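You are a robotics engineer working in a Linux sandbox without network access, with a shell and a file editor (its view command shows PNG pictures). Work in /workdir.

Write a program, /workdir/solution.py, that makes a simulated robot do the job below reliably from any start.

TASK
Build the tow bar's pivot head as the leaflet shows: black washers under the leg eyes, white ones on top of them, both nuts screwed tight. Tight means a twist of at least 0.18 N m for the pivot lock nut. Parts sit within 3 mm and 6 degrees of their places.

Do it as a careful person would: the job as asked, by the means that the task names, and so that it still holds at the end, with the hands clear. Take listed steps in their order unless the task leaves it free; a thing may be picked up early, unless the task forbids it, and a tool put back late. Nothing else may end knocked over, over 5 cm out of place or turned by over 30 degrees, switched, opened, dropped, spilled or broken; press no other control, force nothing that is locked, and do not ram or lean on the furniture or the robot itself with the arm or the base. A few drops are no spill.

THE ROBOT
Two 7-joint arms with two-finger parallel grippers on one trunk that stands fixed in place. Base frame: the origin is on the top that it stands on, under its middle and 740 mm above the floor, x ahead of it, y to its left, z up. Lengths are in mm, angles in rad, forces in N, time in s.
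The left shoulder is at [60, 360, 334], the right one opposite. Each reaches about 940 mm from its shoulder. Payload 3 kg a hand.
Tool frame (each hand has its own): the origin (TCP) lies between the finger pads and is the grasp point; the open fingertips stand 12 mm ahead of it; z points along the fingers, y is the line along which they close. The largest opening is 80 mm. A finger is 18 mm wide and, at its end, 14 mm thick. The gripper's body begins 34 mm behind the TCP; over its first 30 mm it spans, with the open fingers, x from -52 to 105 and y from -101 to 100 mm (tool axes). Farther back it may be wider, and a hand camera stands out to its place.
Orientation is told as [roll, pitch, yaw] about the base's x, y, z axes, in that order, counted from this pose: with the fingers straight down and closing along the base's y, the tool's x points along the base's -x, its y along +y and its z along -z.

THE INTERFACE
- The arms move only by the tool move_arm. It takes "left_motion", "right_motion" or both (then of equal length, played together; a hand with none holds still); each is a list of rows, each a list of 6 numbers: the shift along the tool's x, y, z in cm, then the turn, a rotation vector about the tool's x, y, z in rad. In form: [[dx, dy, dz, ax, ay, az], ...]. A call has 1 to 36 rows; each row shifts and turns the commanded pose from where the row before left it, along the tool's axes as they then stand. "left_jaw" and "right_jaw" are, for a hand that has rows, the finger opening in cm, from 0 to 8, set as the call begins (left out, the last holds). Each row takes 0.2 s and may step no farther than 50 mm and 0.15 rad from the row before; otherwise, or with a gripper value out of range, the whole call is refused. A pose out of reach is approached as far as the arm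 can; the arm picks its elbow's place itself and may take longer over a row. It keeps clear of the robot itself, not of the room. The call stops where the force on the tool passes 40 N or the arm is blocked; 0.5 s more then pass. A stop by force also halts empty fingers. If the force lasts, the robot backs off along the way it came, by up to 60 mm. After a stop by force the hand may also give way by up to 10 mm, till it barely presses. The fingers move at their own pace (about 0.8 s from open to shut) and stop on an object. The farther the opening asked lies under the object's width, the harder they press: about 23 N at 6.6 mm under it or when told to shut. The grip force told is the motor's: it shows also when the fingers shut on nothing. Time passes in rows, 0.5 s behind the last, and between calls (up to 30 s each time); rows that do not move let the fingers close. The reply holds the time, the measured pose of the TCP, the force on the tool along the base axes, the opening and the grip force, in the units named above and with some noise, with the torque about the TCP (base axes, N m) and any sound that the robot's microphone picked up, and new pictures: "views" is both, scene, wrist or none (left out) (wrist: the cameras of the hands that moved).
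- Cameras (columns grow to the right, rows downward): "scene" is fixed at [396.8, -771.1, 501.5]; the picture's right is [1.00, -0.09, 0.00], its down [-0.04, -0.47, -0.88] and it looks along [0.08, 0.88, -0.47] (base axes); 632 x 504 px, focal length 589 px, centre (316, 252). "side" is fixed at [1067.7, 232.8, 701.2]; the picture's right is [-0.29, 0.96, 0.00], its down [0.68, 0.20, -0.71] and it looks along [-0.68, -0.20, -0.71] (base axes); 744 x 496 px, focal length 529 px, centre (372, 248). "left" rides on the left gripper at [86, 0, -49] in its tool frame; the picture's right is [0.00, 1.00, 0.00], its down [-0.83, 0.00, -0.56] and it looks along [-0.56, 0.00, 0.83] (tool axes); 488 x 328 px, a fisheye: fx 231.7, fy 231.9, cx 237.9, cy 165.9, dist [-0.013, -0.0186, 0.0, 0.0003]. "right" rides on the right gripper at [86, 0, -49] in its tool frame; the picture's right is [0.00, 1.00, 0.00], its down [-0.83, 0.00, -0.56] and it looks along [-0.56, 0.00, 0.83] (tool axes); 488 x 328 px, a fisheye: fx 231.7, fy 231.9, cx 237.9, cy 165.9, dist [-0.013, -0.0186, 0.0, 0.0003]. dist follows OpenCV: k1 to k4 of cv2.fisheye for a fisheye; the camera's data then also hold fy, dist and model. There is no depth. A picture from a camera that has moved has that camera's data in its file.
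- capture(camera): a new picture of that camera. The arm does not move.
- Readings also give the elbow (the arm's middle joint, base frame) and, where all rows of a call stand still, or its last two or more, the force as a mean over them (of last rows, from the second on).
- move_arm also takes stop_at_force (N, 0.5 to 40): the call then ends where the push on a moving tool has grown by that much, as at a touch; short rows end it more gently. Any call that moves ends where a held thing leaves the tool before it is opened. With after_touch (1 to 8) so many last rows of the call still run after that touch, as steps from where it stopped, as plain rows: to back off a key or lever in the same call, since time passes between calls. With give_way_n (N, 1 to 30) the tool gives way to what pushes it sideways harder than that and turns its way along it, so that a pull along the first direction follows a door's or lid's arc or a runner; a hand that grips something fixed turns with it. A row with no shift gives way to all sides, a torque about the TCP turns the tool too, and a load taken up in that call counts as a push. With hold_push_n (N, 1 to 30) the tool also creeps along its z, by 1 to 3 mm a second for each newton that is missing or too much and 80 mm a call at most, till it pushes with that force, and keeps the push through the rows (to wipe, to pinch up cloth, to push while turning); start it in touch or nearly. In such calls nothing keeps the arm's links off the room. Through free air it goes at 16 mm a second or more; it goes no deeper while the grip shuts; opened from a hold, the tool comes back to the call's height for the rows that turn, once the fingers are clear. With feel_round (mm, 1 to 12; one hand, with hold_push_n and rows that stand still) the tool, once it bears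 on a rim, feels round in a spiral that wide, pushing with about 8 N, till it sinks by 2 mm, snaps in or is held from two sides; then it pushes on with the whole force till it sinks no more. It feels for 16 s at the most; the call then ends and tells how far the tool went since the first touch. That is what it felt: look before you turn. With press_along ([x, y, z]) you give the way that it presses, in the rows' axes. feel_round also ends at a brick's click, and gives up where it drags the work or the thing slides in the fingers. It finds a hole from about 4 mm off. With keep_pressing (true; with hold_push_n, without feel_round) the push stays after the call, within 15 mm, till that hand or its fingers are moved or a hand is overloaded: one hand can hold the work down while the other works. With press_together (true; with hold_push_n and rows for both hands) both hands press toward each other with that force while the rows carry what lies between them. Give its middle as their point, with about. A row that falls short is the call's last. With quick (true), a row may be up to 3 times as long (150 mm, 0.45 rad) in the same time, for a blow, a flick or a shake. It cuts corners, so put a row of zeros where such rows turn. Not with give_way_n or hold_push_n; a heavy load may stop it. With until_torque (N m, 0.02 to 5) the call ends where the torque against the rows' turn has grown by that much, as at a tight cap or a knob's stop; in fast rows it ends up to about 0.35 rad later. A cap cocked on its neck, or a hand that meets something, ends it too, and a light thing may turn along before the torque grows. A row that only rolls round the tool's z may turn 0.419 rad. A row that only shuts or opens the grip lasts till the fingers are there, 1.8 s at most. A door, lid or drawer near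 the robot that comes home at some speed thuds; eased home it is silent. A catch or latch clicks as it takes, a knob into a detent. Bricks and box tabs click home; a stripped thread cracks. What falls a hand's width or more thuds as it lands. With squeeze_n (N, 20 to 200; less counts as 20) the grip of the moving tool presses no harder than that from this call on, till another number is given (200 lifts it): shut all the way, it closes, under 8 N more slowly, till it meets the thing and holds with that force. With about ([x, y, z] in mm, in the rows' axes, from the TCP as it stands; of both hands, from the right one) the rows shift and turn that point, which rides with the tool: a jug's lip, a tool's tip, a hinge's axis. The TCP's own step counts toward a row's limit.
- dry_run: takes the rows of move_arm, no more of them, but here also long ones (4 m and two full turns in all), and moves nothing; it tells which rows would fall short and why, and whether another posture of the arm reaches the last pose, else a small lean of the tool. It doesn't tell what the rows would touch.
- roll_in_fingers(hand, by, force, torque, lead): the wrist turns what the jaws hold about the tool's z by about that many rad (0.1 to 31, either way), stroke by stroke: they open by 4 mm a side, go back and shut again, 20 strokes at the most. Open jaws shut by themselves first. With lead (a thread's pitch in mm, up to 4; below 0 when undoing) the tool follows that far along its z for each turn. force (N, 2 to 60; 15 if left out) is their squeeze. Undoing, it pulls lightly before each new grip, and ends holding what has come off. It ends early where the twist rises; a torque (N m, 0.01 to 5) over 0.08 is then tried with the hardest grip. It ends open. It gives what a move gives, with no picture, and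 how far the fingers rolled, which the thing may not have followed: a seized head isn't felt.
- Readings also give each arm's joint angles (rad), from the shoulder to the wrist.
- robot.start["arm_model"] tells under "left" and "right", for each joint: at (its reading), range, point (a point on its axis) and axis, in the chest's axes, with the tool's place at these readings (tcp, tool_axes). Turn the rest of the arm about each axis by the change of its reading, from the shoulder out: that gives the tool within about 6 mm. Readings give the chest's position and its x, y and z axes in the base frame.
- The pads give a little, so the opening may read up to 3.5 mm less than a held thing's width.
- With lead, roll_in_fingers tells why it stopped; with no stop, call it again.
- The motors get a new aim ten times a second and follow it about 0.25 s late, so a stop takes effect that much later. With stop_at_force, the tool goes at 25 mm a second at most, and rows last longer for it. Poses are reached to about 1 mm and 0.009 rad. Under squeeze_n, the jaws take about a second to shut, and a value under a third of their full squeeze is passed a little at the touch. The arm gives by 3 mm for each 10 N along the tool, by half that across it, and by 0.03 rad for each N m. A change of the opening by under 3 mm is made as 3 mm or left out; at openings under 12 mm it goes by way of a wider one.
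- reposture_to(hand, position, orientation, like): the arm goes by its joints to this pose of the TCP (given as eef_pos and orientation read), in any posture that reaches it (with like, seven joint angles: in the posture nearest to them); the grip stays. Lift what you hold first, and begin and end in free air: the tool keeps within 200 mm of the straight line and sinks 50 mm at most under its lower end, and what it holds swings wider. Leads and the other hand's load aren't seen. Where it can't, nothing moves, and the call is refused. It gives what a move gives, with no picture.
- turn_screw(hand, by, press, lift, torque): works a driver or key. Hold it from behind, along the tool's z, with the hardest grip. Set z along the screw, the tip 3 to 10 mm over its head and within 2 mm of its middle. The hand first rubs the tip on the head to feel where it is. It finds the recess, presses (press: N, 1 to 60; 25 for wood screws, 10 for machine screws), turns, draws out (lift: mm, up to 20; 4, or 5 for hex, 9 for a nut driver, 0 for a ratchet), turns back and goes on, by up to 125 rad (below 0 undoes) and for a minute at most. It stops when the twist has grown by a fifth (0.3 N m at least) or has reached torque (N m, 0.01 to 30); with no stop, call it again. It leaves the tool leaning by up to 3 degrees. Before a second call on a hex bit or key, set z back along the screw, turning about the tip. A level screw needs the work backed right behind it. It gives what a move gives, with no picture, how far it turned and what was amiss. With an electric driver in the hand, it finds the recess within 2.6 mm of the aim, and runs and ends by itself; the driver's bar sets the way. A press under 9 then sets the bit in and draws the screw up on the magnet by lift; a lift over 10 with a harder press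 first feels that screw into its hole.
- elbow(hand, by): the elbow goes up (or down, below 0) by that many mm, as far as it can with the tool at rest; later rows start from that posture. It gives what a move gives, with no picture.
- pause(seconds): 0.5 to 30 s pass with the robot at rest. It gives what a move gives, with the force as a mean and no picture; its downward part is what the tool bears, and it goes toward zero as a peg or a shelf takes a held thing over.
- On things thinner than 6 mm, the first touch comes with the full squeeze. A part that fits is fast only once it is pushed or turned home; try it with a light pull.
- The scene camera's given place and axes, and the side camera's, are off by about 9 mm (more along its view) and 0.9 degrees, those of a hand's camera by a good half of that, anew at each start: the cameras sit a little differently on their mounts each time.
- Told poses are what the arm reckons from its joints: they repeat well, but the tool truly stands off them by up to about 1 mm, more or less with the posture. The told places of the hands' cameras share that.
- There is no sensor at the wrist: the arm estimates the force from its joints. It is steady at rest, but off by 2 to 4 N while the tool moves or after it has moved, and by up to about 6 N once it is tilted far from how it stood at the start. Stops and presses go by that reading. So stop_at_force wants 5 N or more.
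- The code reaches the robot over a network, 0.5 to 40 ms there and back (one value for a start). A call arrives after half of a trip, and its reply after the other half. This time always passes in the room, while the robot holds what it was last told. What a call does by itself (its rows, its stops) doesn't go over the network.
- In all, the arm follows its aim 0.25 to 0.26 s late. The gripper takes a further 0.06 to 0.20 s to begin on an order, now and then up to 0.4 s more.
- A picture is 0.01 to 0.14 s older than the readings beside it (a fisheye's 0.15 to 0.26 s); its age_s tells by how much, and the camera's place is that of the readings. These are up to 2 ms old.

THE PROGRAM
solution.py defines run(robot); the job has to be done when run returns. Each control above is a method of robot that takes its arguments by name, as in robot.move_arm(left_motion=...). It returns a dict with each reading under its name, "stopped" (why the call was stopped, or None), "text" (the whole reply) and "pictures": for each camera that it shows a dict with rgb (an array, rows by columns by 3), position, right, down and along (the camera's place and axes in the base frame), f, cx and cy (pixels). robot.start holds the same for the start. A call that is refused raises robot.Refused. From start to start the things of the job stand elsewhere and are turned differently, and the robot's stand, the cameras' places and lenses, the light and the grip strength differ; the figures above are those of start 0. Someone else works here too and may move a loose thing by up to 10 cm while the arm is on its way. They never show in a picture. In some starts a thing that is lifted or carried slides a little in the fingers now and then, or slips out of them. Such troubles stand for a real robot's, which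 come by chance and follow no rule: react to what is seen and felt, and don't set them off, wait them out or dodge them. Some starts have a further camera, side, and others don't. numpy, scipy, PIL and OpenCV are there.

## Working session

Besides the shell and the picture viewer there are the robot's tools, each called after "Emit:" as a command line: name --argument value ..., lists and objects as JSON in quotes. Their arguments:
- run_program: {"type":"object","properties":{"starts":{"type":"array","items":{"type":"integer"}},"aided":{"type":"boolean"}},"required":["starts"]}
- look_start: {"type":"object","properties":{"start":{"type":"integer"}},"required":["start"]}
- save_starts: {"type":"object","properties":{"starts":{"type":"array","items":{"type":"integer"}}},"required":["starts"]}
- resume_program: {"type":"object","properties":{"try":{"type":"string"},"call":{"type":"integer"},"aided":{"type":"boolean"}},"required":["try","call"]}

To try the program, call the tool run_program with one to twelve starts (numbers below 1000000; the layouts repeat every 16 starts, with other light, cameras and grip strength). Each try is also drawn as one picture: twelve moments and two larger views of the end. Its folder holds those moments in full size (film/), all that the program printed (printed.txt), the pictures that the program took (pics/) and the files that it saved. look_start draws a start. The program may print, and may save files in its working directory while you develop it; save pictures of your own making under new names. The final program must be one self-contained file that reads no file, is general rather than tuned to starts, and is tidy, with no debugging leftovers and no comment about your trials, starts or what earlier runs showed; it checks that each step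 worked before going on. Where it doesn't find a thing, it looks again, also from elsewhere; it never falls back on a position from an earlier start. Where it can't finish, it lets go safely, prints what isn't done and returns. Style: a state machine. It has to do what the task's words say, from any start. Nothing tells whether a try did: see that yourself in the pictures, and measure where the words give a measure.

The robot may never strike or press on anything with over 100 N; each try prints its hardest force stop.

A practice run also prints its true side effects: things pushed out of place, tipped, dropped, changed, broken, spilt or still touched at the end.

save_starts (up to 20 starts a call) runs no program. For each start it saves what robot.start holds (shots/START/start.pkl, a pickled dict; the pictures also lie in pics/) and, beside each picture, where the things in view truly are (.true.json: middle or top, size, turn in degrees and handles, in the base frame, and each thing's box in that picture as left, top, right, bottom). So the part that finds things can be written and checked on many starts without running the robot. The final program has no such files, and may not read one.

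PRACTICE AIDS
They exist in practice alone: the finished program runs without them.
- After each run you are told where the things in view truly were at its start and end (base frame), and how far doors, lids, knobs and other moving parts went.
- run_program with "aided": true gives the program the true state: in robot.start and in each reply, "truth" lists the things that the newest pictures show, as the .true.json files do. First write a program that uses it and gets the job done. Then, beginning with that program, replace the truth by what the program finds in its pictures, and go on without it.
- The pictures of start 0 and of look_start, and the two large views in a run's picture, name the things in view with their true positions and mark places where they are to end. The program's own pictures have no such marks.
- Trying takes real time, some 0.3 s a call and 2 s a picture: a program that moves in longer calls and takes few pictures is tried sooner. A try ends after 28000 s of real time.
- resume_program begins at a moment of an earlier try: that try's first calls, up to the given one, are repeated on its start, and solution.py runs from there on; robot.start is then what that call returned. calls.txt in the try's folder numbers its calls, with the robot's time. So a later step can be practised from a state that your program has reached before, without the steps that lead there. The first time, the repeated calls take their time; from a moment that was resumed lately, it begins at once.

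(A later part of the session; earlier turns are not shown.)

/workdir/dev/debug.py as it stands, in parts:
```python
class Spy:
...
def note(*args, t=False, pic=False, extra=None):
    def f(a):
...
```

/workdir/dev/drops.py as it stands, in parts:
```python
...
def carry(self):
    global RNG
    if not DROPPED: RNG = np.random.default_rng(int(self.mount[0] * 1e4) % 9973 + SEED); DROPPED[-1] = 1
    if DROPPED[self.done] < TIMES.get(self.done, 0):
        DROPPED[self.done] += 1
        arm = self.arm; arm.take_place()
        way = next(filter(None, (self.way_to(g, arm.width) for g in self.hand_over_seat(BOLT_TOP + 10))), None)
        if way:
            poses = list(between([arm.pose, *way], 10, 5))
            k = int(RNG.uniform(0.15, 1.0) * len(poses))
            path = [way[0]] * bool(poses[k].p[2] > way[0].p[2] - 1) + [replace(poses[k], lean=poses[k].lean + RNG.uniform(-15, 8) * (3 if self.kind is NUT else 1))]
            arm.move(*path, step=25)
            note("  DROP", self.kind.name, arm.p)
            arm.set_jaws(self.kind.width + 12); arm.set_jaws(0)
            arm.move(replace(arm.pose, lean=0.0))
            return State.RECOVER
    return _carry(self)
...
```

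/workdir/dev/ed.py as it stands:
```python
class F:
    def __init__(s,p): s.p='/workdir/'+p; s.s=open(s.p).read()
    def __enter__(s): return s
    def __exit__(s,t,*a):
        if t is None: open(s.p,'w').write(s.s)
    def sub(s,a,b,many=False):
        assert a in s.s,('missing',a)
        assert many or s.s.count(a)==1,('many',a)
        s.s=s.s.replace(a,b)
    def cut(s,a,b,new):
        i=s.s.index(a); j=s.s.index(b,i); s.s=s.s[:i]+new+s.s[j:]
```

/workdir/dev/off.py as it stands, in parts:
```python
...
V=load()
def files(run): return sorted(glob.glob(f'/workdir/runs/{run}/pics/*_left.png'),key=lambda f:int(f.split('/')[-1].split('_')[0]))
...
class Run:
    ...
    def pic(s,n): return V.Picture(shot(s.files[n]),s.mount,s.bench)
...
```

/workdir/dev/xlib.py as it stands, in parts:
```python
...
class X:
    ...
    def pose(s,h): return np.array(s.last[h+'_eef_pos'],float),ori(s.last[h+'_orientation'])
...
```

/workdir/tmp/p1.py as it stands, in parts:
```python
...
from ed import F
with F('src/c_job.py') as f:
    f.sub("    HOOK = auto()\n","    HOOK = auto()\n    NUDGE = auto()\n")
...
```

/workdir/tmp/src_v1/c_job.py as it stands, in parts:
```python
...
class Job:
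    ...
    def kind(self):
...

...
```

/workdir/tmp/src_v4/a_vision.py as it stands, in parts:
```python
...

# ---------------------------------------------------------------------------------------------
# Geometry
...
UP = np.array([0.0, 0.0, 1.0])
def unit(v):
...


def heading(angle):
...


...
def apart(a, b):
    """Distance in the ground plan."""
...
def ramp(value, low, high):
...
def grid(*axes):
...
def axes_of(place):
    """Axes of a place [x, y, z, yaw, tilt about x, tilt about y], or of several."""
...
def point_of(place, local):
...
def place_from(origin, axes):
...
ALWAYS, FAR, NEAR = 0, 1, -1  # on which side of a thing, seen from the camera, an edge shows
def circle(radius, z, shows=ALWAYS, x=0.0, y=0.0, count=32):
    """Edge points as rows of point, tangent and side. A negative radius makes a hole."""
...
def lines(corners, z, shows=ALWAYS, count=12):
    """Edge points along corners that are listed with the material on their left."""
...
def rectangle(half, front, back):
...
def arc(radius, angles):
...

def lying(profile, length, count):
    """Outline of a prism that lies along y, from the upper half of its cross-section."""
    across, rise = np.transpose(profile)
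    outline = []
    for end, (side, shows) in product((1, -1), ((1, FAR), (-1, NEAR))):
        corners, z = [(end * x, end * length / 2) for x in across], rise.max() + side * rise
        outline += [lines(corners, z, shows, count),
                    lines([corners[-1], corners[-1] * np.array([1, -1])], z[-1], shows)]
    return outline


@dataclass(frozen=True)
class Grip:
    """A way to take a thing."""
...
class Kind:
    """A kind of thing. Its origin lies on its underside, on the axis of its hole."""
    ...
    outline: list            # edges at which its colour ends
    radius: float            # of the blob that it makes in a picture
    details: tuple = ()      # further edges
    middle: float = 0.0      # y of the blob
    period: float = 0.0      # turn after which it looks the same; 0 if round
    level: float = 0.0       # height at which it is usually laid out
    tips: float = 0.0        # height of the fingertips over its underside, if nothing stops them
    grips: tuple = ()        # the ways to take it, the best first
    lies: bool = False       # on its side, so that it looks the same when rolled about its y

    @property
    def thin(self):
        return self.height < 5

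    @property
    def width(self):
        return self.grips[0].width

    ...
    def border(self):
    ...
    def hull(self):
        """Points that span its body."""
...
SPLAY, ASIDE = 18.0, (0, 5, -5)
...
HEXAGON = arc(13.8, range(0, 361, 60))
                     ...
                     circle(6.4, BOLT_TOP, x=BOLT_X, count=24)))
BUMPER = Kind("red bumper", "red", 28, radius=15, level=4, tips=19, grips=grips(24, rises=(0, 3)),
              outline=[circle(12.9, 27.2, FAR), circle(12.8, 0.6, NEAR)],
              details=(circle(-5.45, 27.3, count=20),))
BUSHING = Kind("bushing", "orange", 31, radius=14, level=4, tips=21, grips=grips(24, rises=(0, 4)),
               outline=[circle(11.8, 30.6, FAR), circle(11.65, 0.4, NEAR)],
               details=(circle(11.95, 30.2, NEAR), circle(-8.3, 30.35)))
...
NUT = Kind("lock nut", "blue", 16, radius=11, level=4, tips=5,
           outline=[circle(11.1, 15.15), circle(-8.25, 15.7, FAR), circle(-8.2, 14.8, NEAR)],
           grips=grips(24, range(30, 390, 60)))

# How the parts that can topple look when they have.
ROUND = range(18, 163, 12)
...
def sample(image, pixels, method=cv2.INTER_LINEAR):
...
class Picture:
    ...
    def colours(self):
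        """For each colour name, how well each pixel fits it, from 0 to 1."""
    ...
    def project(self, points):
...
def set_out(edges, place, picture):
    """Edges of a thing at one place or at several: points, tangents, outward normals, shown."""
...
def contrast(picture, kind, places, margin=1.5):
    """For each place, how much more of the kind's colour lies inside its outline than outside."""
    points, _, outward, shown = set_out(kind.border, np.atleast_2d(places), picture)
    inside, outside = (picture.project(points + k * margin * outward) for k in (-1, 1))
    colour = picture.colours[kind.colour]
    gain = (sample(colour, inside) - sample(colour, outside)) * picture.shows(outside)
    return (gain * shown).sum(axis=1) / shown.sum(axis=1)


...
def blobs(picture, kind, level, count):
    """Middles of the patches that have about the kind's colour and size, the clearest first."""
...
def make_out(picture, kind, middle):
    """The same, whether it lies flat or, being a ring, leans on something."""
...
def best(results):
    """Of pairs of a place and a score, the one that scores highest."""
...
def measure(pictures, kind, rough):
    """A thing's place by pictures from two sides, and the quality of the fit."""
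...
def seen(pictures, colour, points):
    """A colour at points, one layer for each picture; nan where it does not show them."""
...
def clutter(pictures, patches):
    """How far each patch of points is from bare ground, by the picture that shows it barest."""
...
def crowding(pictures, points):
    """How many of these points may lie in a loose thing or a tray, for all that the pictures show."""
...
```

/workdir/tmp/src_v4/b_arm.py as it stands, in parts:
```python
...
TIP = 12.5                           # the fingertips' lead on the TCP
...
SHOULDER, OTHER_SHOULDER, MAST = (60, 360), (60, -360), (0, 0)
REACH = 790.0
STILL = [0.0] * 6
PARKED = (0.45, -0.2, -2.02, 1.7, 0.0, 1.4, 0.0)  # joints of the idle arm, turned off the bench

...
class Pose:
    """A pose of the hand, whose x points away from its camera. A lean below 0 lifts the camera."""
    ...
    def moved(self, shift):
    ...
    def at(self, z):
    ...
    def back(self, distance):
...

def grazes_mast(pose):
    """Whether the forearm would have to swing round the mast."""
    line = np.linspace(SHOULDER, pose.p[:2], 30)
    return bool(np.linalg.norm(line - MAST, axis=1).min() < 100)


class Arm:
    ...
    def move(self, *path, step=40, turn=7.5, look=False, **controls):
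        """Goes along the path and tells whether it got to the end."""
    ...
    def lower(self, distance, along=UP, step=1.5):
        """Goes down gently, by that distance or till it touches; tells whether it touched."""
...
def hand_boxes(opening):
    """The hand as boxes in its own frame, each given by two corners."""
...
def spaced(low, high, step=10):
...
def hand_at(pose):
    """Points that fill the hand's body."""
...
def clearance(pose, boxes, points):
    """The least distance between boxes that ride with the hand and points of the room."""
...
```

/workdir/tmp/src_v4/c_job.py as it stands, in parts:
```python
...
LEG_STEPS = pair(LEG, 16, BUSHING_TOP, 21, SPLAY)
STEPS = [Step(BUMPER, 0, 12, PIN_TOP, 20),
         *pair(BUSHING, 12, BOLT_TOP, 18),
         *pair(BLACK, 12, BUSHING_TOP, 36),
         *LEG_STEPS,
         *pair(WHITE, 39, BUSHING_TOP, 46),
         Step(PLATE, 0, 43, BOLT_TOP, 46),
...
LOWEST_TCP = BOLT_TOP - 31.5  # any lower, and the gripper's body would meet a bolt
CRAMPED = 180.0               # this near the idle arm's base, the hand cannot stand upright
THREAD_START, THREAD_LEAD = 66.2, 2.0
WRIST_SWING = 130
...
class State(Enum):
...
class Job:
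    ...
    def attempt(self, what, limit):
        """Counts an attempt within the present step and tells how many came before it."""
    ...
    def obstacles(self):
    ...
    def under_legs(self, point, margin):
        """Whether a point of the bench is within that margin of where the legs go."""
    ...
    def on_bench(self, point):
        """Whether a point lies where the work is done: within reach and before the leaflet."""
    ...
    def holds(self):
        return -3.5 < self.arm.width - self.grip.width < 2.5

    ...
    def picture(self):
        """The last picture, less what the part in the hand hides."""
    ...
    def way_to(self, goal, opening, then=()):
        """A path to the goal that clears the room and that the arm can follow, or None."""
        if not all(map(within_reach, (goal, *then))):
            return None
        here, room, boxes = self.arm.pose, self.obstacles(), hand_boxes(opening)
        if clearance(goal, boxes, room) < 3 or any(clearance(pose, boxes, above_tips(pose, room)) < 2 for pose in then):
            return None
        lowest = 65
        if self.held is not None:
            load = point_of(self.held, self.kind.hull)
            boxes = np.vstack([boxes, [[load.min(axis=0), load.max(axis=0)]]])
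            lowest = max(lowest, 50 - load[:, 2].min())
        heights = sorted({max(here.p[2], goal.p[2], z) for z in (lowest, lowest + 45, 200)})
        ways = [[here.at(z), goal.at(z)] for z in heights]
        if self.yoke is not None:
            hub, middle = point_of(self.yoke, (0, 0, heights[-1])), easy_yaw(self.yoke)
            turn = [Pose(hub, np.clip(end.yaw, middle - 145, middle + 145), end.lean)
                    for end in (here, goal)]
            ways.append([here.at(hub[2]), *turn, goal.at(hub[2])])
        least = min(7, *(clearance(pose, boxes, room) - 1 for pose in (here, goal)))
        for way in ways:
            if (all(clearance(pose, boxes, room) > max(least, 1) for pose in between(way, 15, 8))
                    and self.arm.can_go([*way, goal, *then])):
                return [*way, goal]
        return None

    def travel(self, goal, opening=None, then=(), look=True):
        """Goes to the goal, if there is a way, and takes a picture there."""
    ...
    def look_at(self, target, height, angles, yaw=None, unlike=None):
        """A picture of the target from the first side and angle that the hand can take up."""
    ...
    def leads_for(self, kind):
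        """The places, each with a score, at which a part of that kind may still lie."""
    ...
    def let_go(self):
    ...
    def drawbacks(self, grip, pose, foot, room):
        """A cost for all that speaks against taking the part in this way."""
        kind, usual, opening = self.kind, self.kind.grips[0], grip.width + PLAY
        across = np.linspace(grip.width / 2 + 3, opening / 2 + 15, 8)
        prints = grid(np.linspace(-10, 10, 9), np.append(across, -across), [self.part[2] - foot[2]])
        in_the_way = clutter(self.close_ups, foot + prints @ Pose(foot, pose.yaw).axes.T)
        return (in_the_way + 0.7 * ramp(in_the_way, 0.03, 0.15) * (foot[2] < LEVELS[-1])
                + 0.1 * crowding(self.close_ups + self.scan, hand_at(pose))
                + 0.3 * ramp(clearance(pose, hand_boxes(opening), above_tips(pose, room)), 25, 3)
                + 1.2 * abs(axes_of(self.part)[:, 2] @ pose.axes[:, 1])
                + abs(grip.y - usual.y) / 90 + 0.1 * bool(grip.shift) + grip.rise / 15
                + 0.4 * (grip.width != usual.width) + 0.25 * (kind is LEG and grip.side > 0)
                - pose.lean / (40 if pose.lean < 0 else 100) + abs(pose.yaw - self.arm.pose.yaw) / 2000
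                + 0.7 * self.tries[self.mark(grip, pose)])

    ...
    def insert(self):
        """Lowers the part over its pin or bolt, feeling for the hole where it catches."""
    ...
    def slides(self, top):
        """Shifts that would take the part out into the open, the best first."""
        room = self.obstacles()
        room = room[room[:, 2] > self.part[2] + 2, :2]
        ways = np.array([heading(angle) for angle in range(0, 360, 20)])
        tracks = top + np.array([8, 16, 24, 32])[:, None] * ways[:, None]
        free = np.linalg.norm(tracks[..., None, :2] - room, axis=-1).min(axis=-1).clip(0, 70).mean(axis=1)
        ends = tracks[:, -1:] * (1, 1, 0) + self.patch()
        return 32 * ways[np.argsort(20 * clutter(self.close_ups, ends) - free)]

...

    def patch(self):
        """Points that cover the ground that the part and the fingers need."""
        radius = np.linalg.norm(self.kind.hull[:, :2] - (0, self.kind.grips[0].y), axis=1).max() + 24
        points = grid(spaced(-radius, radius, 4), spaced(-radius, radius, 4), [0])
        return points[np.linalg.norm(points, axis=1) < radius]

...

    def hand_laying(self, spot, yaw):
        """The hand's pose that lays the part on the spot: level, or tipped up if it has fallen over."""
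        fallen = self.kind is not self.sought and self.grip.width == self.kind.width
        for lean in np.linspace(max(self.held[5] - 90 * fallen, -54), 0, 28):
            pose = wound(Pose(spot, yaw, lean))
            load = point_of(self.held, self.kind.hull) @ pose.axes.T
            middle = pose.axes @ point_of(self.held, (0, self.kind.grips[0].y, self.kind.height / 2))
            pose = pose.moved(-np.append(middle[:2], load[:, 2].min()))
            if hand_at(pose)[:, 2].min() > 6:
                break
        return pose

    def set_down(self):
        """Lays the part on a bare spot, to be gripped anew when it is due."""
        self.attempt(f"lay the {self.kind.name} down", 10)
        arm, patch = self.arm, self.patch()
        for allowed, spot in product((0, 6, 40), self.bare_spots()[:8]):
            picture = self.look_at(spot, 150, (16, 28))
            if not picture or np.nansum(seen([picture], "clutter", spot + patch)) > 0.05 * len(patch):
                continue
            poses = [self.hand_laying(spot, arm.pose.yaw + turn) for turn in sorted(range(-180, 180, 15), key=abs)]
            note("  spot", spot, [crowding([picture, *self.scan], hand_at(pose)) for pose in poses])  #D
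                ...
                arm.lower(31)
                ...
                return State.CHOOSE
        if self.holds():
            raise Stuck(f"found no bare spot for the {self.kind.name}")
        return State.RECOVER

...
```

```bash
cd /workdir; cat > tmp/ed1.py <<'E'
import sys; sys.path.insert(0,'dev')
from ed import F
with F('src/a_vision.py') as f:
    f.cut('def lying(profile','@dataclass(frozen=True)\nclass Grip','''def arch(radius, y, axis, angles, shows=ALWAYS):
    """Edge points along a circle that stands across y, with its middle at the height axis."""
    across, rise = np.transpose(arc(radius, angles))
    return lines([(np.sign(y) * x, y) for x in across], axis + rise, shows, 1)


def lying(radius, length):
    """Outline of a cylinder that lies along y."""
    outline = []
    for end, (side, shows) in product((1, -1), ((1, FAR), (-1, NEAR))):
        x, rise = radius * heading(side * 162)[:2]
        outline += [arch(radius, end * length / 2, radius, side * np.arange(18, 163, 12), shows),
                    lines(end * np.array([(x, length / 2), (x, -length / 2)]), radius + rise, shows)]
    return outline


''')
    f.sub('''    lies: bool = False       # on its side, so that it looks the same when rolled about its y
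''','''    give: float = 3.5        # how much less than its width the jaws may read when they hold it
    lies: bool = False       # on its side, so that it looks the same when rolled about its y
    trim: tuple = ()         # points of a blue ring that tell it from other metal
''')
    f.sub('grips=grips(24, rises=(0, 3)),','grips=grips(24, rises=(0, 3)), give=6,')
    f.cut('# How the parts that can topple','# ------','''

def toppled(kind, radius, length):
    """A round part that lies on its side, to be taken across or by its ends."""
    ways = grips(24, (-90, 90), shifts=ASIDE) + grips(length, (0, 180), shifts=ASIDE, rises=(0, 6, 2 * radius - 13))
    return Kind(f"fallen {kind.name}", kind.colour, 2 * radius, lying(radius, length), radius=15, period=180,
                tips=7, grips=ways, give=kind.give, lies=True)


# How the parts that can topple look when they have. A nut's sloping faces mirror the bench.
FALLEN = {
    BUMPER: [toppled(BUMPER, 12.9, 27.6)],
    BUSHING: [toppled(BUSHING, 11.9, 30.6)],
    NUT: [Kind("fallen lock nut", "grey", 24, [lines(rectangle(6.9, -8, 5.6), 24, count=8)],
               details=(arch(11.1, 7.8, 12, range(30, 151, 12)), lines(rectangle(13.8, -8, 5.6), 12, NEAR, 2)),
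               trim=(arch(10.8, 7.2, 12, range(40, 141, 20)),), radius=9, period=360, tips=7, lies=True,
               grips=grips(26, [-90], shifts=ASIDE) + grips(16, (0, 180), shifts=ASIDE, rises=(0, 6))),
          Kind("upturned lock nut", "grey", 16, [lines(HEXAGON, 15, FAR, 6), lines(HEXAGON, 1, NEAR, 6)],
               details=(circle(-8, 16),), radius=13, period=60, tips=7, grips=grips(24, range(0, 360, 60)))]}


''')
    f.sub('''    points, _, outward, shown = set_out(kind.border, np.atleast_2d(places), picture)
''','''    places = np.atleast_2d(places)
    points, _, outward, shown = set_out(kind.border, places, picture)
''')
    f.sub('''    return (gain * shown).sum(axis=1) / shown.sum(axis=1)
''','''    for ring in kind.trim:
        blue = sample(picture.colours["blue"], picture.project(set_out(ring, places, picture)[0]))
        gain *= ramp(blue.mean(axis=1, keepdims=True), 0, 0.6)
    return (gain * shown).sum(axis=1) / shown.sum(axis=1)
''')
E
python3 tmp/ed1.py; sed -i 's/^\n\n\n\ndef toppled/X/' src/a_vision.py; cd dev; python3 - <<'E'
from off import *
np.set_printoptions(precision=1,suppress=True,linewidth=150)
print(V.FALLEN[V.BUSHING][0].border[[0,1,11,12,23,24,35,36]])
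E
cat > e17.py <<'E'
from off import *
CASES=[('039_start58',(318,319),(511,-1,0)),('039_start58',(334,335),(510,-1,0)),('039_start58',(338,339),(620,144,4)),('039_start58',(360,361),(618,143,4)),('039_start36',(406,407),(523,55,0)),('039_start36',(408,409),(523,55,0)),
('039_start58',(372,373),(307,-10,0)),('039_start36',(425,426),(451,-84,13)),('039_start58',(302,303),(713,142,4)),('039_start36',(385,386),(695,227,4))]
K=V.FALLEN[V.NUT][0]
rows=[]
for run,ns,g in CASES:
    r=Run(run); P=[r.pic(n) for n in ns]; g=np.array(g,float)+(4,4,0)
    near=[m for m in V.blobs(P[0],K,g[2],12) if V.apart(m,g)<25]
    rough,s=V.best(V.make_out(P[0],K,m) for m in [g,*near])
    pl,q=V.measure(P,K,rough)
    print(run,ns,len(near),rough.round(),round(s,2),pl.round(1),round(q,2),[round(float(V.contrast(p,K,pl)[0]),2) for p in P])
    row=[]
    for p,n in zip(P,ns):
        c=p.project(pl[:3]+12*V.UP).astype(int); S=4; h=32
        im=cv2.imread(r.files[n]); im=cv2.copyMakeBorder(im,h,h,h,h,0)[c[1]:c[1]+2*h,c[0]:c[0]+2*h]; im=cv2.resize(im,None,fx=S,fy=S,interpolation=cv2.INTER_CUBIC)
        pts,_,_,sh=V.set_out(K.edges,pl,p)
        for u in p.project(pts[sh]): cv2.circle(im,tuple(((u-c+h+.5)*S).astype(int).tolist()),1,(0,0,255),-1)
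        row.append(im[::-1,::-1])
    rows.append(np.hstack(row))
cv2.imwrite('../tmp/a.png',np.vstack([np.hstack(rows[k:k+2]) for k in range(0,6,2)]))
E
python3 e17.py
```

```text
[[ 11.2  15.3  15.8  -0.4   0.    0.9   1. ]
 [ 10.2  15.3  18.   -0.6   0.    0.8   1. ]
 [-10.4  15.3  17.7  -0.4   0.   -0.9   1. ]
 [-11.3  12.9  15.6   0.   -1.    0.    1. ]
 [-11.3 -12.9  15.6   0.   -1.    0.    1. ]
 [ 11.2  15.3   8.   -0.4   0.   -0.9  -1. ]
 [-10.4  15.3   6.1  -0.4   0.    0.9  -1. ]
 [-11.3  12.9   8.2   0.   -1.    0.   -1. ]]
039_start58 (318, 319) 1 [510.  -1.  -2.  49.   0.   0.] 0.4 [ 5.104e+02 -3.000e-01  0.000e+00  5.360e+01  0.000e+00  0.000e+00] 1.28 [0.53, 0.61]
039_start58 (334, 335) 1 [517.   7.  -1.  55.   0.   0.] 0.27 [ 5.11e+02 -5.00e-01  0.00e+00  5.33e+01  0.00e+00  0.00e+00] 1.39 [0.55, 0.57]
039_start58 (338, 339) 1 [619. 144.   1.  51.   0.   0.] 0.48 [620.2 145.1   4.   50.2   0.    0. ] 1.34 [0.63, 0.56]
039_start58 (360, 361) 1 [620. 143.   7.  52.   0.   0.] 0.64 [618.3 143.4   4.   53.5   0.    0. ] 1.0 [0.71, 0.02]
039_start36 (406, 407) 1 [523.  56.   0. 314.   0.   0.] 0.46 [523.   55.8   0.  314.4   0.    0. ] 1.18 [0.58, 0.35]
039_start36 (408, 409) 3 [523.  57.   1. 322.   0.   0.] 0.38 [522.8  56.2   0.  317.4   0.    0. ] 1.14 [0.58, 0.23]
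039_start58 (372, 373) 0 [306. -15.  -2. 238.   0.   0.] 0.02 [306.  -15.8  -4.1 237.8   0.    0. ] 0.0 [0.03, 0.0]
039_start36 (425, 426) 0 [447. -78.  12.  51.   0.   0.] 0.0 [447.3 -77.6  13.   44.9   0.    0. ] 0.33 [0.0, 0.0]
039_start58 (302, 303) 1 [715. 139.   3. 343.   0.   0.] 0.01 [710.7 136.4  13.  344.    0.    0. ] 0.42 [0.09, 0.0]
039_start36 (385, 386) 3 [695. 221.   1. 114.   0.   0.] 0.09 [698.  223.2 -10.1 115.2   0.    0. ] 0.0 [0.18, 0.01]
```

View /workdir/tmp/a.png

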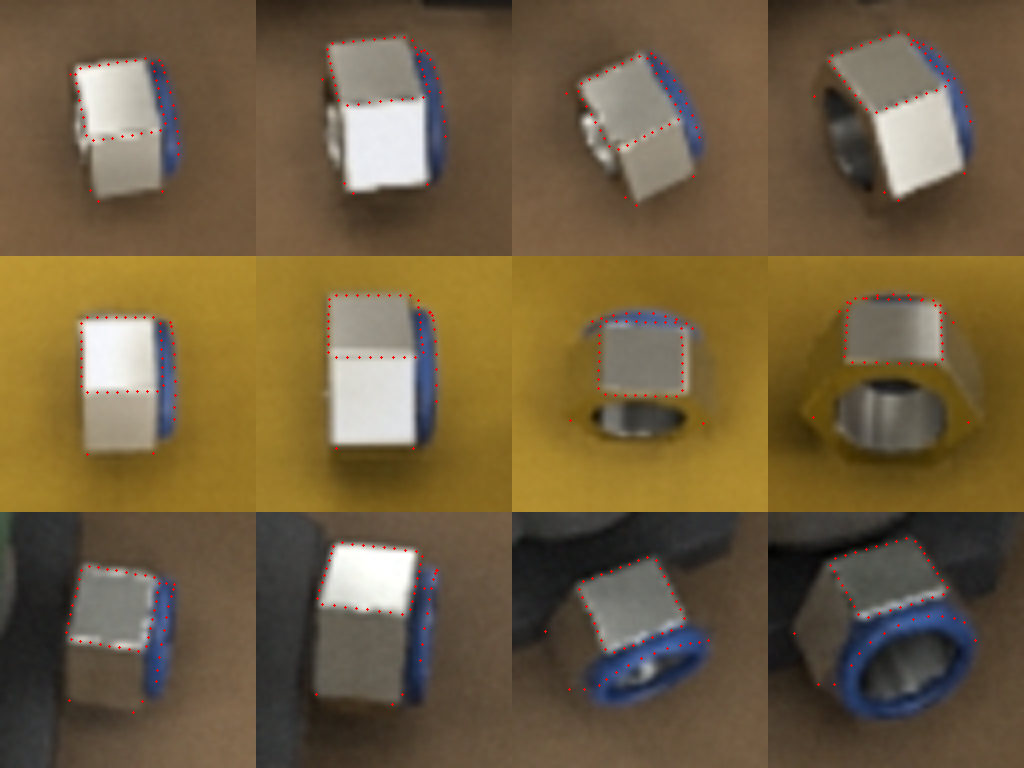

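```bash
cd /workdir; cat > tmp/ed1.py <<'E'
import sys; sys.path.insert(0,'dev')
from ed import F
with F('src/a_vision.py') as f:
    f.sub('gain *= ramp(blue.mean(axis=1, keepdims=True), 0, 0.6)','gain *= 1.5 * ramp(blue.mean(axis=1, keepdims=True), 0, 0.6)')
    f.s=f.s.replace('\n\n\n\ndef toppled','\n\n\ndef toppled')
with F('src/c_job.py') as f:
    f.sub('return -3.5 < self.arm.width - self.grip.width < 2.5','return -self.kind.give < self.arm.width - self.grip.width < 2.5')
    f.sub('in_the_way = clutter(self.close_ups, foot +','in_the_way = clutter(self.close_ups + self.scan * kind.lies, foot +')
    f.sub('+ 0.4 * (grip.width != usual.width) + 0.25','+ 0.4 * (grip.width != usual.width) * (1 + self.tries[f"lay the {kind.name} down"])\n                + 0.25')
    f.sub('''            ways.append([here.at(hub[2]), *turn, goal.at(hub[2])])
''','''            ways.append([here.at(hub[2]), *turn, goal.at(hub[2])])
        if min(apart(end.p, OTHER_SHOULDER) for end in (here, goal)) < CRAMPED + 60:
            ways += [[*way_out(here, lowest, z), *way_out(goal, lowest, z)[::-1]] for z in heights]
''')
    f.cut('    def patch(self):','    def hand_laying','''    def patch(self, margin):
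        """Points that cover the ground that the part needs, with a margin for the fingers."""
        radius = np.linalg.norm(self.kind.hull[:, :2] - (0, self.kind.grips[0].y), axis=1).max() + margin
        points = grid(spaced(-radius, radius, 4), spaced(-radius, radius, 4), [0])
        return points[np.linalg.norm(points, axis=1) < radius]

    def bare_spots(self, patch):
        """Places well apart where the last survey showed the patch bare, the roomiest and nearest first."""
        spots = point_of(self.yoke, grid(np.arange(-340, 341, 20), np.arange(-160, 201, 20), [0]))
        room, boxes, chosen = self.obstacles(), hand_boxes(60), []
        spots = spots[clutter(self.scan, spots[:, None] + patch) < 0.04]
        around = clutter(self.scan, spots[:, None] + grid(spaced(-80, 80, 5), spaced(-80, 80, 5), [0]))
        for spot in spots[np.argsort(around + np.linalg.norm(spots - self.arm.p, axis=1) / 4000)]:
            if (apart(spot, OTHER_SHOULDER) > CRAMPED + 50 and apart(spot, SHOULDER) < REACH - 70
                    and self.on_bench(spot) and all(apart(spot, other) > 40 for other in chosen)
                    and not (LEG_STEPS[0] in STEPS[:self.done + 1] and self.under_legs(spot, 65))
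                    and any(clearance(Pose(spot + TIP * UP, self.yoke[3] + turn), boxes, room) > 15
                            for turn in (0, 90, 180))):
                chosen.append(spot)
        return chosen

''')
    f.sub('self.patch()\n        return 32','self.patch(24)\n        return 32')
    f.cut('    def set_down(self):','        if self.holds():\n            raise Stuck','''    def lay_on(self, spot, patch, allowed, yaw):
        """Lays the part down if the spot is still bare and no more of the hand is crowded than allowed."""
        arm, picture = self.arm, self.look_at(spot, 150, (16, 28))
        if not picture or np.nansum(seen([picture], "clutter", spot + patch)) > 0.05 * len(patch):
            return False
        poses = [self.hand_laying(spot, yaw + turn) for turn in sorted(range(-180, 180, 15), key=abs)]
        note("  spot", spot, allowed, min(crowding([picture, *self.scan], hand_at(pose)) for pose in poses))  #D
        poses = [pose for pose in poses if crowding([picture, *self.scan], hand_at(pose)) <= allowed]
        if not any(self.travel(pose.moved(25 * UP), then=[pose.moved(5 * UP)], look=False) for pose in poses):
            return False
        arm.lower(31)
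        note("  set down", spot, arm.p, arm.pose.yaw, arm.pose.lean, bool(arm.reply["stopped"]))  #D
        place = place_from(arm.p + arm.axes @ self.held[:3], arm.axes @ axes_of(self.held))
        self.leads_for(self.sought).append((place * (1, 1, 0, 1, 0, 0), 1.1))
        self.let_go()
        arm.move(arm.pose.back(40), step=10)
        return True

    def set_down(self):
        """Lays the part on a bare spot, each time turned further, to be gripped anew when it is due."""
        yaw = self.arm.pose.yaw + 60 * self.attempt(f"lay the {self.kind.name} down", 10)
        for margin, allowed in ((24, 0), (24, 6), (14, 6), (14, 40), (6, 40)):
            patch = self.patch(margin)
            if any(self.lay_on(spot, patch, allowed, yaw) for spot in self.bare_spots(patch)[:8]):
                return State.CHOOSE
''')
with F('src/b_arm.py') as f:
    f.sub('''def grazes_mast(pose):''','''def way_out(pose, low, high):
    """A path up to a height that first leads away from the idle arm, if that is near."""
    away = unit(np.append(pose.p[:2] - OTHER_SHOULDER, 0)) * max(CRAMPED + 100 - apart(pose.p, OTHER_SHOULDER), 0)
    low = max(low, pose.p[2])
    return [pose.at(low), pose.moved(away).at(low), pose.moved(away).at(high)]


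def grazes_mast(pose):''')
    f.sub('REACH = 790.0\n','REACH = 790.0\nCRAMPED = 180.0                      # this near the idle arm\'s base, the hand cannot stand upright\n')
with F('src/c_job.py') as f:
    f.sub("CRAMPED = 180.0               # this near the idle arm's base, the hand cannot stand upright\n","")
with F('dev/drops.py') as f:
    f.sub("path = [way[0]] * bool(poses[k].p[2] > way[0].p[2] - 1) + [replace","path = poses[:k:2] + [replace")
E
python3 tmp/ed1.py; python3 dev/build.py
```

```text
1766 lines
```

Emit:
run_program --starts '[69,74,76,64,72,73,75,77]'

```text
start 69: the program crashed; ended at 568 s after 664 calls; force stops 0; side effects: none; picture: runs/040_start69/film.png
truly, at the start (base frame, mm): tow bar yoke middle [350.0, -13.0, 37.0], turned 44.0 degrees; pivot bushing middle [103.0, -196.0, 20.0], turned 46.0 degrees; black thrust washer middle [262.0, -327.0, 15.0], turned 46.0 degrees; leg eye middle [579.0, 75.0, 16.0], turned 45.0 degrees; white thrust washer middle [207.0, -275.0, 15.0], turned 46.0 degrees; pivot bolt washer middle [458.0, -199.0, 2.0], turned -39.0 degrees; pivot bushing middle [185.0, -109.0, 20.0], turned 46.0 degrees; black thrust washer middle [324.0, -261.0, 15.0], turned 46.0 degrees; leg eye middle [633.0, 128.0, 16.0], turned 45.0 degrees; white thrust washer middle [269.0, -210.0, 15.0], turned 46.0 degrees; pivot bolt washer middle [250.0, -153.0, 6.0], turned -17.0 degrees; leg bumper middle [144.0, -153.0, 18.0], turned 46.0 degrees; yoke top plate middle [534.0, 216.0, 17.0], turned 45.0 degrees; pivot lock nut middle [713.0, 141.0, 12.0], turned 45.0 degrees; pivot lock nut middle [660.0, 194.0, 12.0], turned 45.0 degrees; pivot leg tray middle [594.0, 156.0, 7.0], turned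 45.0 degrees
truly, at the end (base frame, mm): tow bar yoke middle [350.0, -13.0, 37.0], turned 43.0 degrees; pivot bushing middle [362.0, -93.0, 28.0], turned -124.0 degrees; black thrust washer middle [362.0, -92.0, 14.0], turned 146.0 degrees; leg eye middle [378.0, -124.0, 26.0], turned 26.0 degrees; white thrust washer middle [430.0, -30.0, 43.0], turned 16.0 degrees; pivot bolt washer middle [458.0, -199.0, 2.0], turned -39.0 degrees; pivot bushing middle [429.0, -30.0, 28.0], turned -89.0 degrees; black thrust washer middle [428.0, -30.0, 14.0], turned -61.0 degrees; leg eye middle [459.0, -46.0, 26.0], turned 61.0 degrees; white thrust washer middle [363.0, -93.0, 42.0], turned 165.0 degrees; pivot bolt washer middle [250.0, -153.0, 6.0], turned -17.0 degrees; leg bumper middle [395.0, -61.0, 26.0], turned 89.0 degrees; yoke top plate middle [534.0, 216.0, 17.0], turned 45.0 degrees; pivot lock nut middle [713.0, 141.0, 12.0], turned 45.0 degrees; pivot lock nut middle [660.0, 194.0, 12.0], turned 45.0 degrees; pivot leg tray middle [594.0, 156.0, 7.0], turned 45.0 degrees
Traceback (most recent call last):
  File "solution.py", line 1700, in run
    Job(robot).run()
    ~~~~~~~~~~~~~~^^
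  File "solution.py", line 967, in run
    state = getattr(self, state.name.lower())()
  File "solution.py", line 1640, in set_down
    if any(self.lay_on(spot, patch, allowed, yaw) for spot in self.bare_spots(patch)[:8]):
                                                              ~~~~~~~~~~~~~~~^^^^^^^
  File "solution.py", line 1595, in bare_spots
    around = clutter(self.scan, spots[:, None] + grid(spaced(-80, 80, 5), spaced(-80, 80, 5), [0]))
  File "solution.py", line 575, in clutter
    return np.nan_to_num(seen(pictures, "clutter", patches), nan=1.0).mean(axis=-1).min(axis=0)
                         ~~~~^^^^^^^^^^^^^^^^^^^^^^^^^^^^^^
  File "solution.py", line 569, in seen
    layers.append(np.where(picture.shows(pixels), sample(picture.colours[colour], pixels), np.nan))
                                                  ~~~~~~^^^^^^^^^^^^^^^^^^^^^^^^^^^^^^^^^
  File "solution.py", line 249, in sample
    values = cv2.remap(image, flat[..., 0], flat[..., 1], method)
cv2.error: OpenCV(4.12.0) /io/opencv/modules/imgproc/src/imgwarp.cpp:1703: error: (-215:Assertion failed) !_map1.empty() in function 'remap'

start 74: the program ran to its end; ended at 1128 s after 1266 calls; force stops 1, the hardest at 40 N; side effects: none; picture: runs/040_start74/film.png
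truly, at the start (base frame, mm): tow bar yoke middle [350.0, -18.0, 37.0], turned 43.0 degrees; pivot bushing middle [116.0, -194.0, 20.0], turned 38.0 degrees; black thrust washer middle [254.0, -346.0, 15.0], turned 38.0 degrees; leg eye middle [579.0, 75.0, 16.0], turned 45.0 degrees; white thrust washer middle [208.0, -287.0, 15.0], turned 38.0 degrees; pivot bolt washer middle [216.0, -352.0, 6.0], turned -171.0 degrees; pivot bushing middle [211.0, -120.0, 20.0], turned 38.0 degrees; black thrust washer middle [325.0, -291.0, 15.0], turned 38.0 degrees; leg eye middle [632.0, 128.0, 16.0], turned 45.0 degrees; white thrust washer middle [279.0, -232.0, 15.0], turned 38.0 degrees; pivot bolt washer middle [207.0, 35.0, 2.0], turned -114.0 degrees; leg bumper middle [163.0, -157.0, 18.0], turned 38.0 degrees; yoke top plate middle [534.0, 216.0, 17.0], turned 45.0 degrees; pivot lock nut middle [713.0, 141.0, 12.0], turned 45.0 degrees; pivot lock nut middle [660.0, 194.0, 12.0], turned 45.0 degrees; pivot leg tray middle [594.0, 156.0, 7.0], turned 45.0 degrees
truly, at the end (base frame, mm): tow bar yoke middle [350.0, -17.0, 37.0], turned 43.0 degrees; pivot bushing middle [361.0, -97.0, 27.0], turned -178.0 degrees; black thrust washer middle [361.0, -97.0, 14.0], turned 85.0 degrees; leg eye middle [375.0, -129.0, 27.0], turned 24.0 degrees; white thrust washer middle [362.0, -97.0, 41.0], turned -88.0 degrees; pivot bolt washer middle [429.0, -35.0, 52.0], turned -154.0 degrees; pivot bushing middle [429.0, -35.0, 27.0], turned -99.0 degrees; black thrust washer middle [428.0, -35.0, 14.0], turned -71.0 degrees; leg eye middle [459.0, -53.0, 27.0], turned 60.0 degrees; white thrust washer middle [429.0, -36.0, 41.0], turned -70.0 degrees; pivot bolt washer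 middle [361.0, -97.0, 52.0], turned 148.0 degrees; leg bumper middle [395.0, -66.0, 26.0], turned 83.0 degrees; yoke top plate middle [394.0, -66.0, 47.0], turned 42.0 degrees; pivot lock nut middle [361.0, -97.0, 62.0], turned 169.0 degrees; pivot lock nut middle [429.0, -35.0, 62.0], turned -131.0 degrees; pivot washer tray middle [231.0, -244.0, 7.0], turned 38.0 degrees
The pivot head is built and both nuts are tight.

start 76: the program ran to its end; ended at 1081 s after 956 calls; force stops 0; side effects: none; picture: runs/040_start76/film.png
truly, at the start (base frame, mm): tow bar yoke middle [396.0, -1.0, 37.0], turned 61.0 degrees; pivot bushing middle [134.0, -148.0, 20.0], turned 45.0 degrees; black thrust washer middle [290.0, -283.0, 15.0], turned 45.0 degrees; leg eye middle [614.0, 110.0, 16.0], turned 45.0 degrees; white thrust washer middle [237.0, -230.0, 15.0], turned 45.0 degrees; pivot bolt washer middle [195.0, -379.0, 2.0], turned -44.0 degrees; pivot bushing middle [219.0, -64.0, 20.0], turned 45.0 degrees; black thrust washer middle [354.0, -219.0, 15.0], turned 45.0 degrees; leg eye middle [668.0, 164.0, 16.0], turned 45.0 degrees; white thrust washer middle [301.0, -166.0, 15.0], turned 45.0 degrees; pivot bolt washer middle [209.0, 39.0, 2.0], turned -80.0 degrees; leg bumper middle [177.0, -106.0, 18.0], turned 45.0 degrees; yoke top plate middle [569.0, 251.0, 17.0], turned 45.0 degrees; pivot lock nut middle [749.0, 176.0, 12.0], turned 45.0 degrees; pivot lock nut middle [696.0, 229.0, 12.0], turned 45.0 degrees; pivot leg tray middle [629.0, 191.0, 7.0], turned 45.0 degrees
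truly, at the end (base frame, mm): tow bar yoke middle [395.0, 0.0, 37.0], turned 61.0 degrees; pivot bushing middle [431.0, -72.0, 27.0], turned -166.0 degrees; black thrust washer middle [431.0, -72.0, 14.0], turned 152.0 degrees; leg eye middle [455.0, -97.0, 27.0], turned 44.0 degrees; white thrust washer middle [431.0, -72.0, 41.0], turned 165.0 degrees; pivot bolt washer middle [431.0, -72.0, 52.0], turned 91.0 degrees; pivot bushing middle [475.0, 9.0, 27.0], turned -101.0 degrees; black thrust washer middle [475.0, 8.0, 14.0], turned -30.0 degrees; leg eye middle [509.0, 2.0, 27.0], turned 79.0 degrees; white thrust washer middle [476.0, 8.0, 41.0], turned -45.0 degrees; pivot bolt washer middle [476.0, 8.0, 52.0], turned 159.0 degrees; leg bumper middle [453.0, -32.0, 26.0], turned 106.0 degrees; yoke top plate middle [453.0, -31.0, 47.0], turned 61.0 degrees; pivot lock nut middle [431.0, -72.0, 62.0], turned -6.0 degrees; pivot lock nut middle [475.0, 8.0, 62.0], turned -127.0 degrees; pivot washer tray middle [255.0, -184.0, 7.0], turned 45.0 degrees
The pivot head is built and both nuts are tight.

start 64: the program ran to its end; ended at 946 s after 615 calls; force stops 0; side effects: none; picture: runs/040_start64/film.png
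truly, at the start (base frame, mm): tow bar yoke middle [396.0, 43.0, 37.0], turned 45.0 degrees; pivot bushing middle [134.0, -148.0, 20.0], turned 45.0 degrees; black thrust washer middle [290.0, -283.0, 15.0], turned 45.0 degrees; leg eye middle [614.0, 110.0, 16.0], turned 45.0 degrees; white thrust washer middle [237.0, -230.0, 15.0], turned 45.0 degrees; pivot bolt washer middle [388.0, -278.0, 2.0], turned 96.0 degrees; pivot bushing middle [219.0, -64.0, 20.0], turned 45.0 degrees; black thrust washer middle [354.0, -219.0, 15.0], turned 45.0 degrees; leg eye middle [668.0, 164.0, 16.0], turned 45.0 degrees; white thrust washer middle [301.0, -166.0, 15.0], turned 45.0 degrees; pivot bolt washer middle [304.0, -35.0, 2.0], turned -50.0 degrees; leg bumper middle [177.0, -106.0, 18.0], turned 45.0 degrees; yoke top plate middle [569.0, 251.0, 17.0], turned 45.0 degrees; pivot lock nut middle [749.0, 176.0, 12.0], turned 45.0 degrees; pivot lock nut middle [696.0, 229.0, 12.0], turned 45.0 degrees; pivot washer tray middle [255.0, -184.0, 7.0], turned 45.0 degrees
truly, at the end (base frame, mm): tow bar yoke middle [395.0, 43.0, 37.0], turned 45.0 degrees; pivot bushing middle [409.0, -37.0, 27.0], turned 178.0 degrees; black thrust washer middle [474.0, 29.0, 14.0], turned -77.0 degrees; leg eye middle [426.0, -67.0, 27.0], turned 28.0 degrees; white thrust washer middle [475.0, 29.0, 41.0], turned -78.0 degrees; pivot bolt washer middle [409.0, -36.0, 52.0], turned 4.0 degrees; pivot bushing middle [474.0, 29.0, 27.0], turned -88.0 degrees; black thrust washer middle [409.0, -37.0, 14.0], turned 150.0 degrees; leg eye middle [505.0, 12.0, 27.0], turned 62.0 degrees; white thrust washer middle [409.0, -37.0, 41.0], turned 166.0 degrees; pivot bolt washer middle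 [475.0, 28.0, 52.0], turned 157.0 degrees; leg bumper middle [442.0, -4.0, 26.0], turned 90.0 degrees; yoke top plate middle [442.0, -4.0, 47.0], turned 44.0 degrees; pivot lock nut middle [409.0, -36.0, 62.0], turned 173.0 degrees; pivot lock nut middle [475.0, 28.0, 62.0], turned -127.0 degrees; pivot leg tray middle [629.0, 191.0, 7.0], turned 45.0 degrees
The pivot head is built and both nuts are tight.

start 72: the program ran to its end; ended at 975 s after 631 calls; force stops 0; side effects: none; picture: runs/040_start72/film.png
truly, at the start (base frame, mm): tow bar yoke middle [389.0, 14.0, 37.0], turned 48.0 degrees; pivot bushing middle [135.0, -142.0, 20.0], turned 45.0 degrees; black thrust washer middle [290.0, -278.0, 15.0], turned 45.0 degrees; leg eye middle [614.0, 110.0, 16.0], turned 45.0 degrees; white thrust washer middle [237.0, -224.0, 15.0], turned 45.0 degrees; pivot bolt washer middle [47.0, -156.0, 2.0], turned -36.0 degrees; pivot bushing middle [221.0, -58.0, 20.0], turned 45.0 degrees; black thrust washer middle [354.0, -214.0, 15.0], turned 45.0 degrees; leg eye middle [668.0, 164.0, 16.0], turned 45.0 degrees; white thrust washer middle [301.0, -161.0, 15.0], turned 45.0 degrees; pivot bolt washer middle [235.0, 86.0, 2.0], turned 166.0 degrees; leg bumper middle [178.0, -100.0, 18.0], turned 45.0 degrees; yoke top plate middle [569.0, 251.0, 17.0], turned 45.0 degrees; pivot lock nut middle [749.0, 176.0, 12.0], turned 45.0 degrees; pivot lock nut middle [696.0, 229.0, 12.0], turned 45.0 degrees; pivot leg tray middle [629.0, 191.0, 7.0], turned 45.0 degrees
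truly, at the end (base frame, mm): tow bar yoke middle [389.0, 14.0, 37.0], turned 48.0 degrees; pivot bushing middle [407.0, -65.0, 27.0], turned -161.0 degrees; black thrust washer middle [468.0, 2.0, 14.0], turned -58.0 degrees; leg eye middle [424.0, -95.0, 27.0], turned 31.0 degrees; white thrust washer middle [469.0, 3.0, 41.0], turned -57.0 degrees; pivot bolt washer middle [406.0, -65.0, 52.0], turned 129.0 degrees; pivot bushing middle [468.0, 3.0, 27.0], turned -84.0 degrees; black thrust washer middle [407.0, -65.0, 14.0], turned 168.0 degrees; leg eye middle [500.0, -11.0, 27.0], turned 66.0 degrees; white thrust washer middle [407.0, -65.0, 41.0], turned 168.0 degrees; pivot bolt washer middle [469.0, 2.0, 52.0], turned -89.0 degrees; leg bumper middle [438.0, -31.0, 26.0], turned 77.0 degrees; yoke top plate middle [437.0, -31.0, 47.0], turned 47.0 degrees; pivot lock nut middle [407.0, -65.0, 62.0], turned -125.0 degrees; pivot lock nut middle [469.0, 3.0, 62.0], turned 176.0 degrees; pivot washer tray middle [255.0, -178.0, 7.0], turned 45.0 degrees
The pivot head is built and both nuts are tight.

start 73: the program ran to its end; ended at 1470 s after 1166 calls; force stops 3, the hardest at 40 N; side effects: none; picture: runs/040_start73/film.png
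truly, at the start (base frame, mm): tow bar yoke middle [339.0, -24.0, 37.0], turned 44.0 degrees; pivot bushing middle [108.0, -201.0, 20.0], turned 47.0 degrees; black thrust washer middle [268.0, -330.0, 15.0], turned 47.0 degrees; leg eye middle [579.0, 75.0, 16.0], turned 45.0 degrees; white thrust washer middle [213.0, -279.0, 15.0], turned 47.0 degrees; pivot bolt washer middle [493.0, -175.0, 2.0], turned -87.0 degrees; pivot bushing middle [189.0, -113.0, 20.0], turned 47.0 degrees; black thrust washer middle [330.0, -263.0, 15.0], turned 47.0 degrees; leg eye middle [633.0, 128.0, 16.0], turned 45.0 degrees; white thrust washer middle [274.0, -213.0, 15.0], turned 47.0 degrees; pivot bolt washer middle [410.0, -200.0, 2.0], turned 82.0 degrees; leg bumper middle [148.0, -157.0, 18.0], turned 47.0 degrees; yoke top plate middle [534.0, 216.0, 17.0], turned 45.0 degrees; pivot lock nut middle [713.0, 141.0, 12.0], turned 45.0 degrees; pivot lock nut middle [660.0, 194.0, 12.0], turned 45.0 degrees; pivot leg tray middle [594.0, 156.0, 7.0], turned 45.0 degrees
truly, at the end (base frame, mm): tow bar yoke middle [336.0, -22.0, 37.0], turned 42.0 degrees; pivot bushing middle [346.0, -103.0, 28.0], turned 173.0 degrees; black thrust washer middle [346.0, -103.0, 14.0], turned 178.0 degrees; leg eye middle [359.0, -134.0, 27.0], turned 23.0 degrees; white thrust washer middle [346.0, -104.0, 41.0], turned 87.0 degrees; pivot bolt washer middle [352.0, -111.0, 66.0], turned -137.0 degrees; pivot bushing middle [415.0, -42.0, 28.0], turned -90.0 degrees; black thrust washer middle [414.0, -42.0, 14.0], turned -63.0 degrees; leg eye middle [444.0, -59.0, 27.0], turned 60.0 degrees; white thrust washer middle [415.0, -42.0, 41.0], turned -63.0 degrees; pivot bolt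 washer middle [415.0, -42.0, 53.0], turned 93.0 degrees; leg bumper middle [380.0, -72.0, 26.0], turned 88.0 degrees; yoke top plate middle [381.0, -71.0, 47.0], turned 42.0 degrees; pivot lock nut middle [713.0, 141.0, 12.0], turned 45.0 degrees; pivot lock nut middle [660.0, 194.0, 12.0], turned 45.0 degrees; pivot leg tray middle [594.0, 156.0, 7.0], turned 45.0 degrees
Stopped: could not make out a bolt washer. Not done: bolt washer, lock nut, lock nut

start 75: the program ran to its end; ended at 1092 s after 785 calls; force stops 0; side effects: none; picture: runs/040_start75/film.png
truly, at the start (base frame, mm): tow bar yoke middle [401.0, 21.0, 37.0], turned 39.0 degrees; pivot bushing middle [114.0, -133.0, 20.0], turned 48.0 degrees; black thrust washer middle [276.0, -259.0, 15.0], turned 48.0 degrees; leg eye middle [614.0, 110.0, 16.0], turned 45.0 degrees; white thrust washer middle [220.0, -209.0, 15.0], turned 48.0 degrees; pivot bolt washer middle [293.0, -368.0, 2.0], turned -64.0 degrees; pivot bushing middle [194.0, -44.0, 20.0], turned 48.0 degrees; black thrust washer middle [336.0, -193.0, 15.0], turned 48.0 degrees; leg eye middle [668.0, 164.0, 16.0], turned 45.0 degrees; white thrust washer middle [281.0, -142.0, 15.0], turned 48.0 degrees; pivot bolt washer middle [505.0, -114.0, 2.0], turned 6.0 degrees; leg bumper middle [154.0, -88.0, 18.0], turned 48.0 degrees; yoke top plate middle [569.0, 251.0, 17.0], turned 45.0 degrees; pivot lock nut middle [749.0, 176.0, 12.0], turned 45.0 degrees; pivot lock nut middle [696.0, 229.0, 12.0], turned 45.0 degrees; pivot leg tray middle [629.0, 191.0, 7.0], turned 45.0 degrees
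truly, at the end (base frame, mm): tow bar yoke middle [401.0, 22.0, 37.0], turned 39.0 degrees; pivot bushing middle [407.0, -58.0, 27.0], turned -45.0 degrees; black thrust washer middle [407.0, -58.0, 14.0], turned 146.0 degrees; leg eye middle [420.0, -90.0, 27.0], turned 22.0 degrees; white thrust washer middle [407.0, -58.0, 41.0], turned -64.0 degrees; pivot bolt washer middle [407.0, -58.0, 52.0], turned 48.0 degrees; pivot bushing middle [478.0, 0.0, 27.0], turned -92.0 degrees; black thrust washer middle [478.0, 0.0, 14.0], turned -71.0 degrees; leg eye middle [508.0, -18.0, 27.0], turned 59.0 degrees; white thrust washer middle [479.0, 0.0, 41.0], turned -77.0 degrees; pivot bolt washer middle [478.0, 0.0, 52.0], turned 73.0 degrees; leg bumper middle [443.0, -29.0, 26.0], turned 72.0 degrees; yoke top plate middle [443.0, -29.0, 47.0], turned 39.0 degrees; pivot lock nut middle [407.0, -58.0, 62.0], turned 169.0 degrees; pivot lock nut middle [478.0, 0.0, 62.0], turned -130.0 degrees; pivot washer tray middle [236.0, -162.0, 7.0], turned 48.0 degrees
The pivot head is built and both nuts are tight.

start 77: the program ran to its end; ended at 1655 s after 2536 calls; force stops 0; side effects: none; picture: runs/040_start77/film.png
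truly, at the start (base frame, mm): tow bar yoke middle [406.0, 30.0, 37.0], turned 44.0 degrees; pivot bushing middle [132.0, -142.0, 20.0], turned 46.0 degrees; black thrust washer middle [290.0, -274.0, 15.0], turned 46.0 degrees; leg eye middle [614.0, 110.0, 16.0], turned 45.0 degrees; white thrust washer middle [236.0, -222.0, 15.0], turned 46.0 degrees; pivot bolt washer middle [245.0, -391.0, 2.0], turned 150.0 degrees; pivot bushing middle [215.0, -56.0, 20.0], turned 46.0 degrees; black thrust washer middle [352.0, -209.0, 15.0], turned 46.0 degrees; leg eye middle [668.0, 164.0, 16.0], turned 45.0 degrees; white thrust washer middle [298.0, -157.0, 15.0], turned 46.0 degrees; pivot bolt washer middle [269.0, 81.0, 2.0], turned -136.0 degrees; leg bumper middle [173.0, -99.0, 18.0], turned 46.0 degrees; yoke top plate middle [569.0, 251.0, 17.0], turned 45.0 degrees; pivot lock nut middle [749.0, 176.0, 12.0], turned 45.0 degrees; pivot lock nut middle [696.0, 229.0, 12.0], turned 45.0 degrees; brown bullet plug middle [546.0, 443.0, 7.0], turned -135.0 degrees
truly, at the end (base frame, mm): tow bar yoke middle [406.0, 30.0, 37.0], turned 44.0 degrees; pivot bushing middle [419.0, -49.0, 27.0], turned 177.0 degrees; black thrust washer middle [419.0, -50.0, 14.0], turned 166.0 degrees; leg eye middle [435.0, -81.0, 27.0], turned 27.0 degrees; white thrust washer middle [419.0, -50.0, 41.0], turned 146.0 degrees; pivot bolt washer middle [419.0, -50.0, 52.0], turned -90.0 degrees; pivot bushing middle [485.0, 15.0, 27.0], turned -88.0 degrees; black thrust washer middle [484.0, 15.0, 14.0], turned -61.0 degrees; leg eye middle [516.0, -1.0, 27.0], turned 62.0 degrees; white thrust washer middle [486.0, 15.0, 41.0], turned -61.0 degrees; pivot bolt washer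 middle [485.0, 14.0, 52.0], turned 87.0 degrees; leg bumper middle [452.0, -18.0, 26.0], turned 90.0 degrees; yoke top plate middle [453.0, -16.0, 47.0], turned 44.0 degrees; pivot lock nut middle [420.0, -49.0, 62.0], turned -126.0 degrees; pivot lock nut middle [485.0, 15.0, 62.0], turned -125.0 degrees; pivot leg tray middle [629.0, 191.0, 7.0], turned 45.0 degrees
The pivot head is built and both nuts are tight.
```

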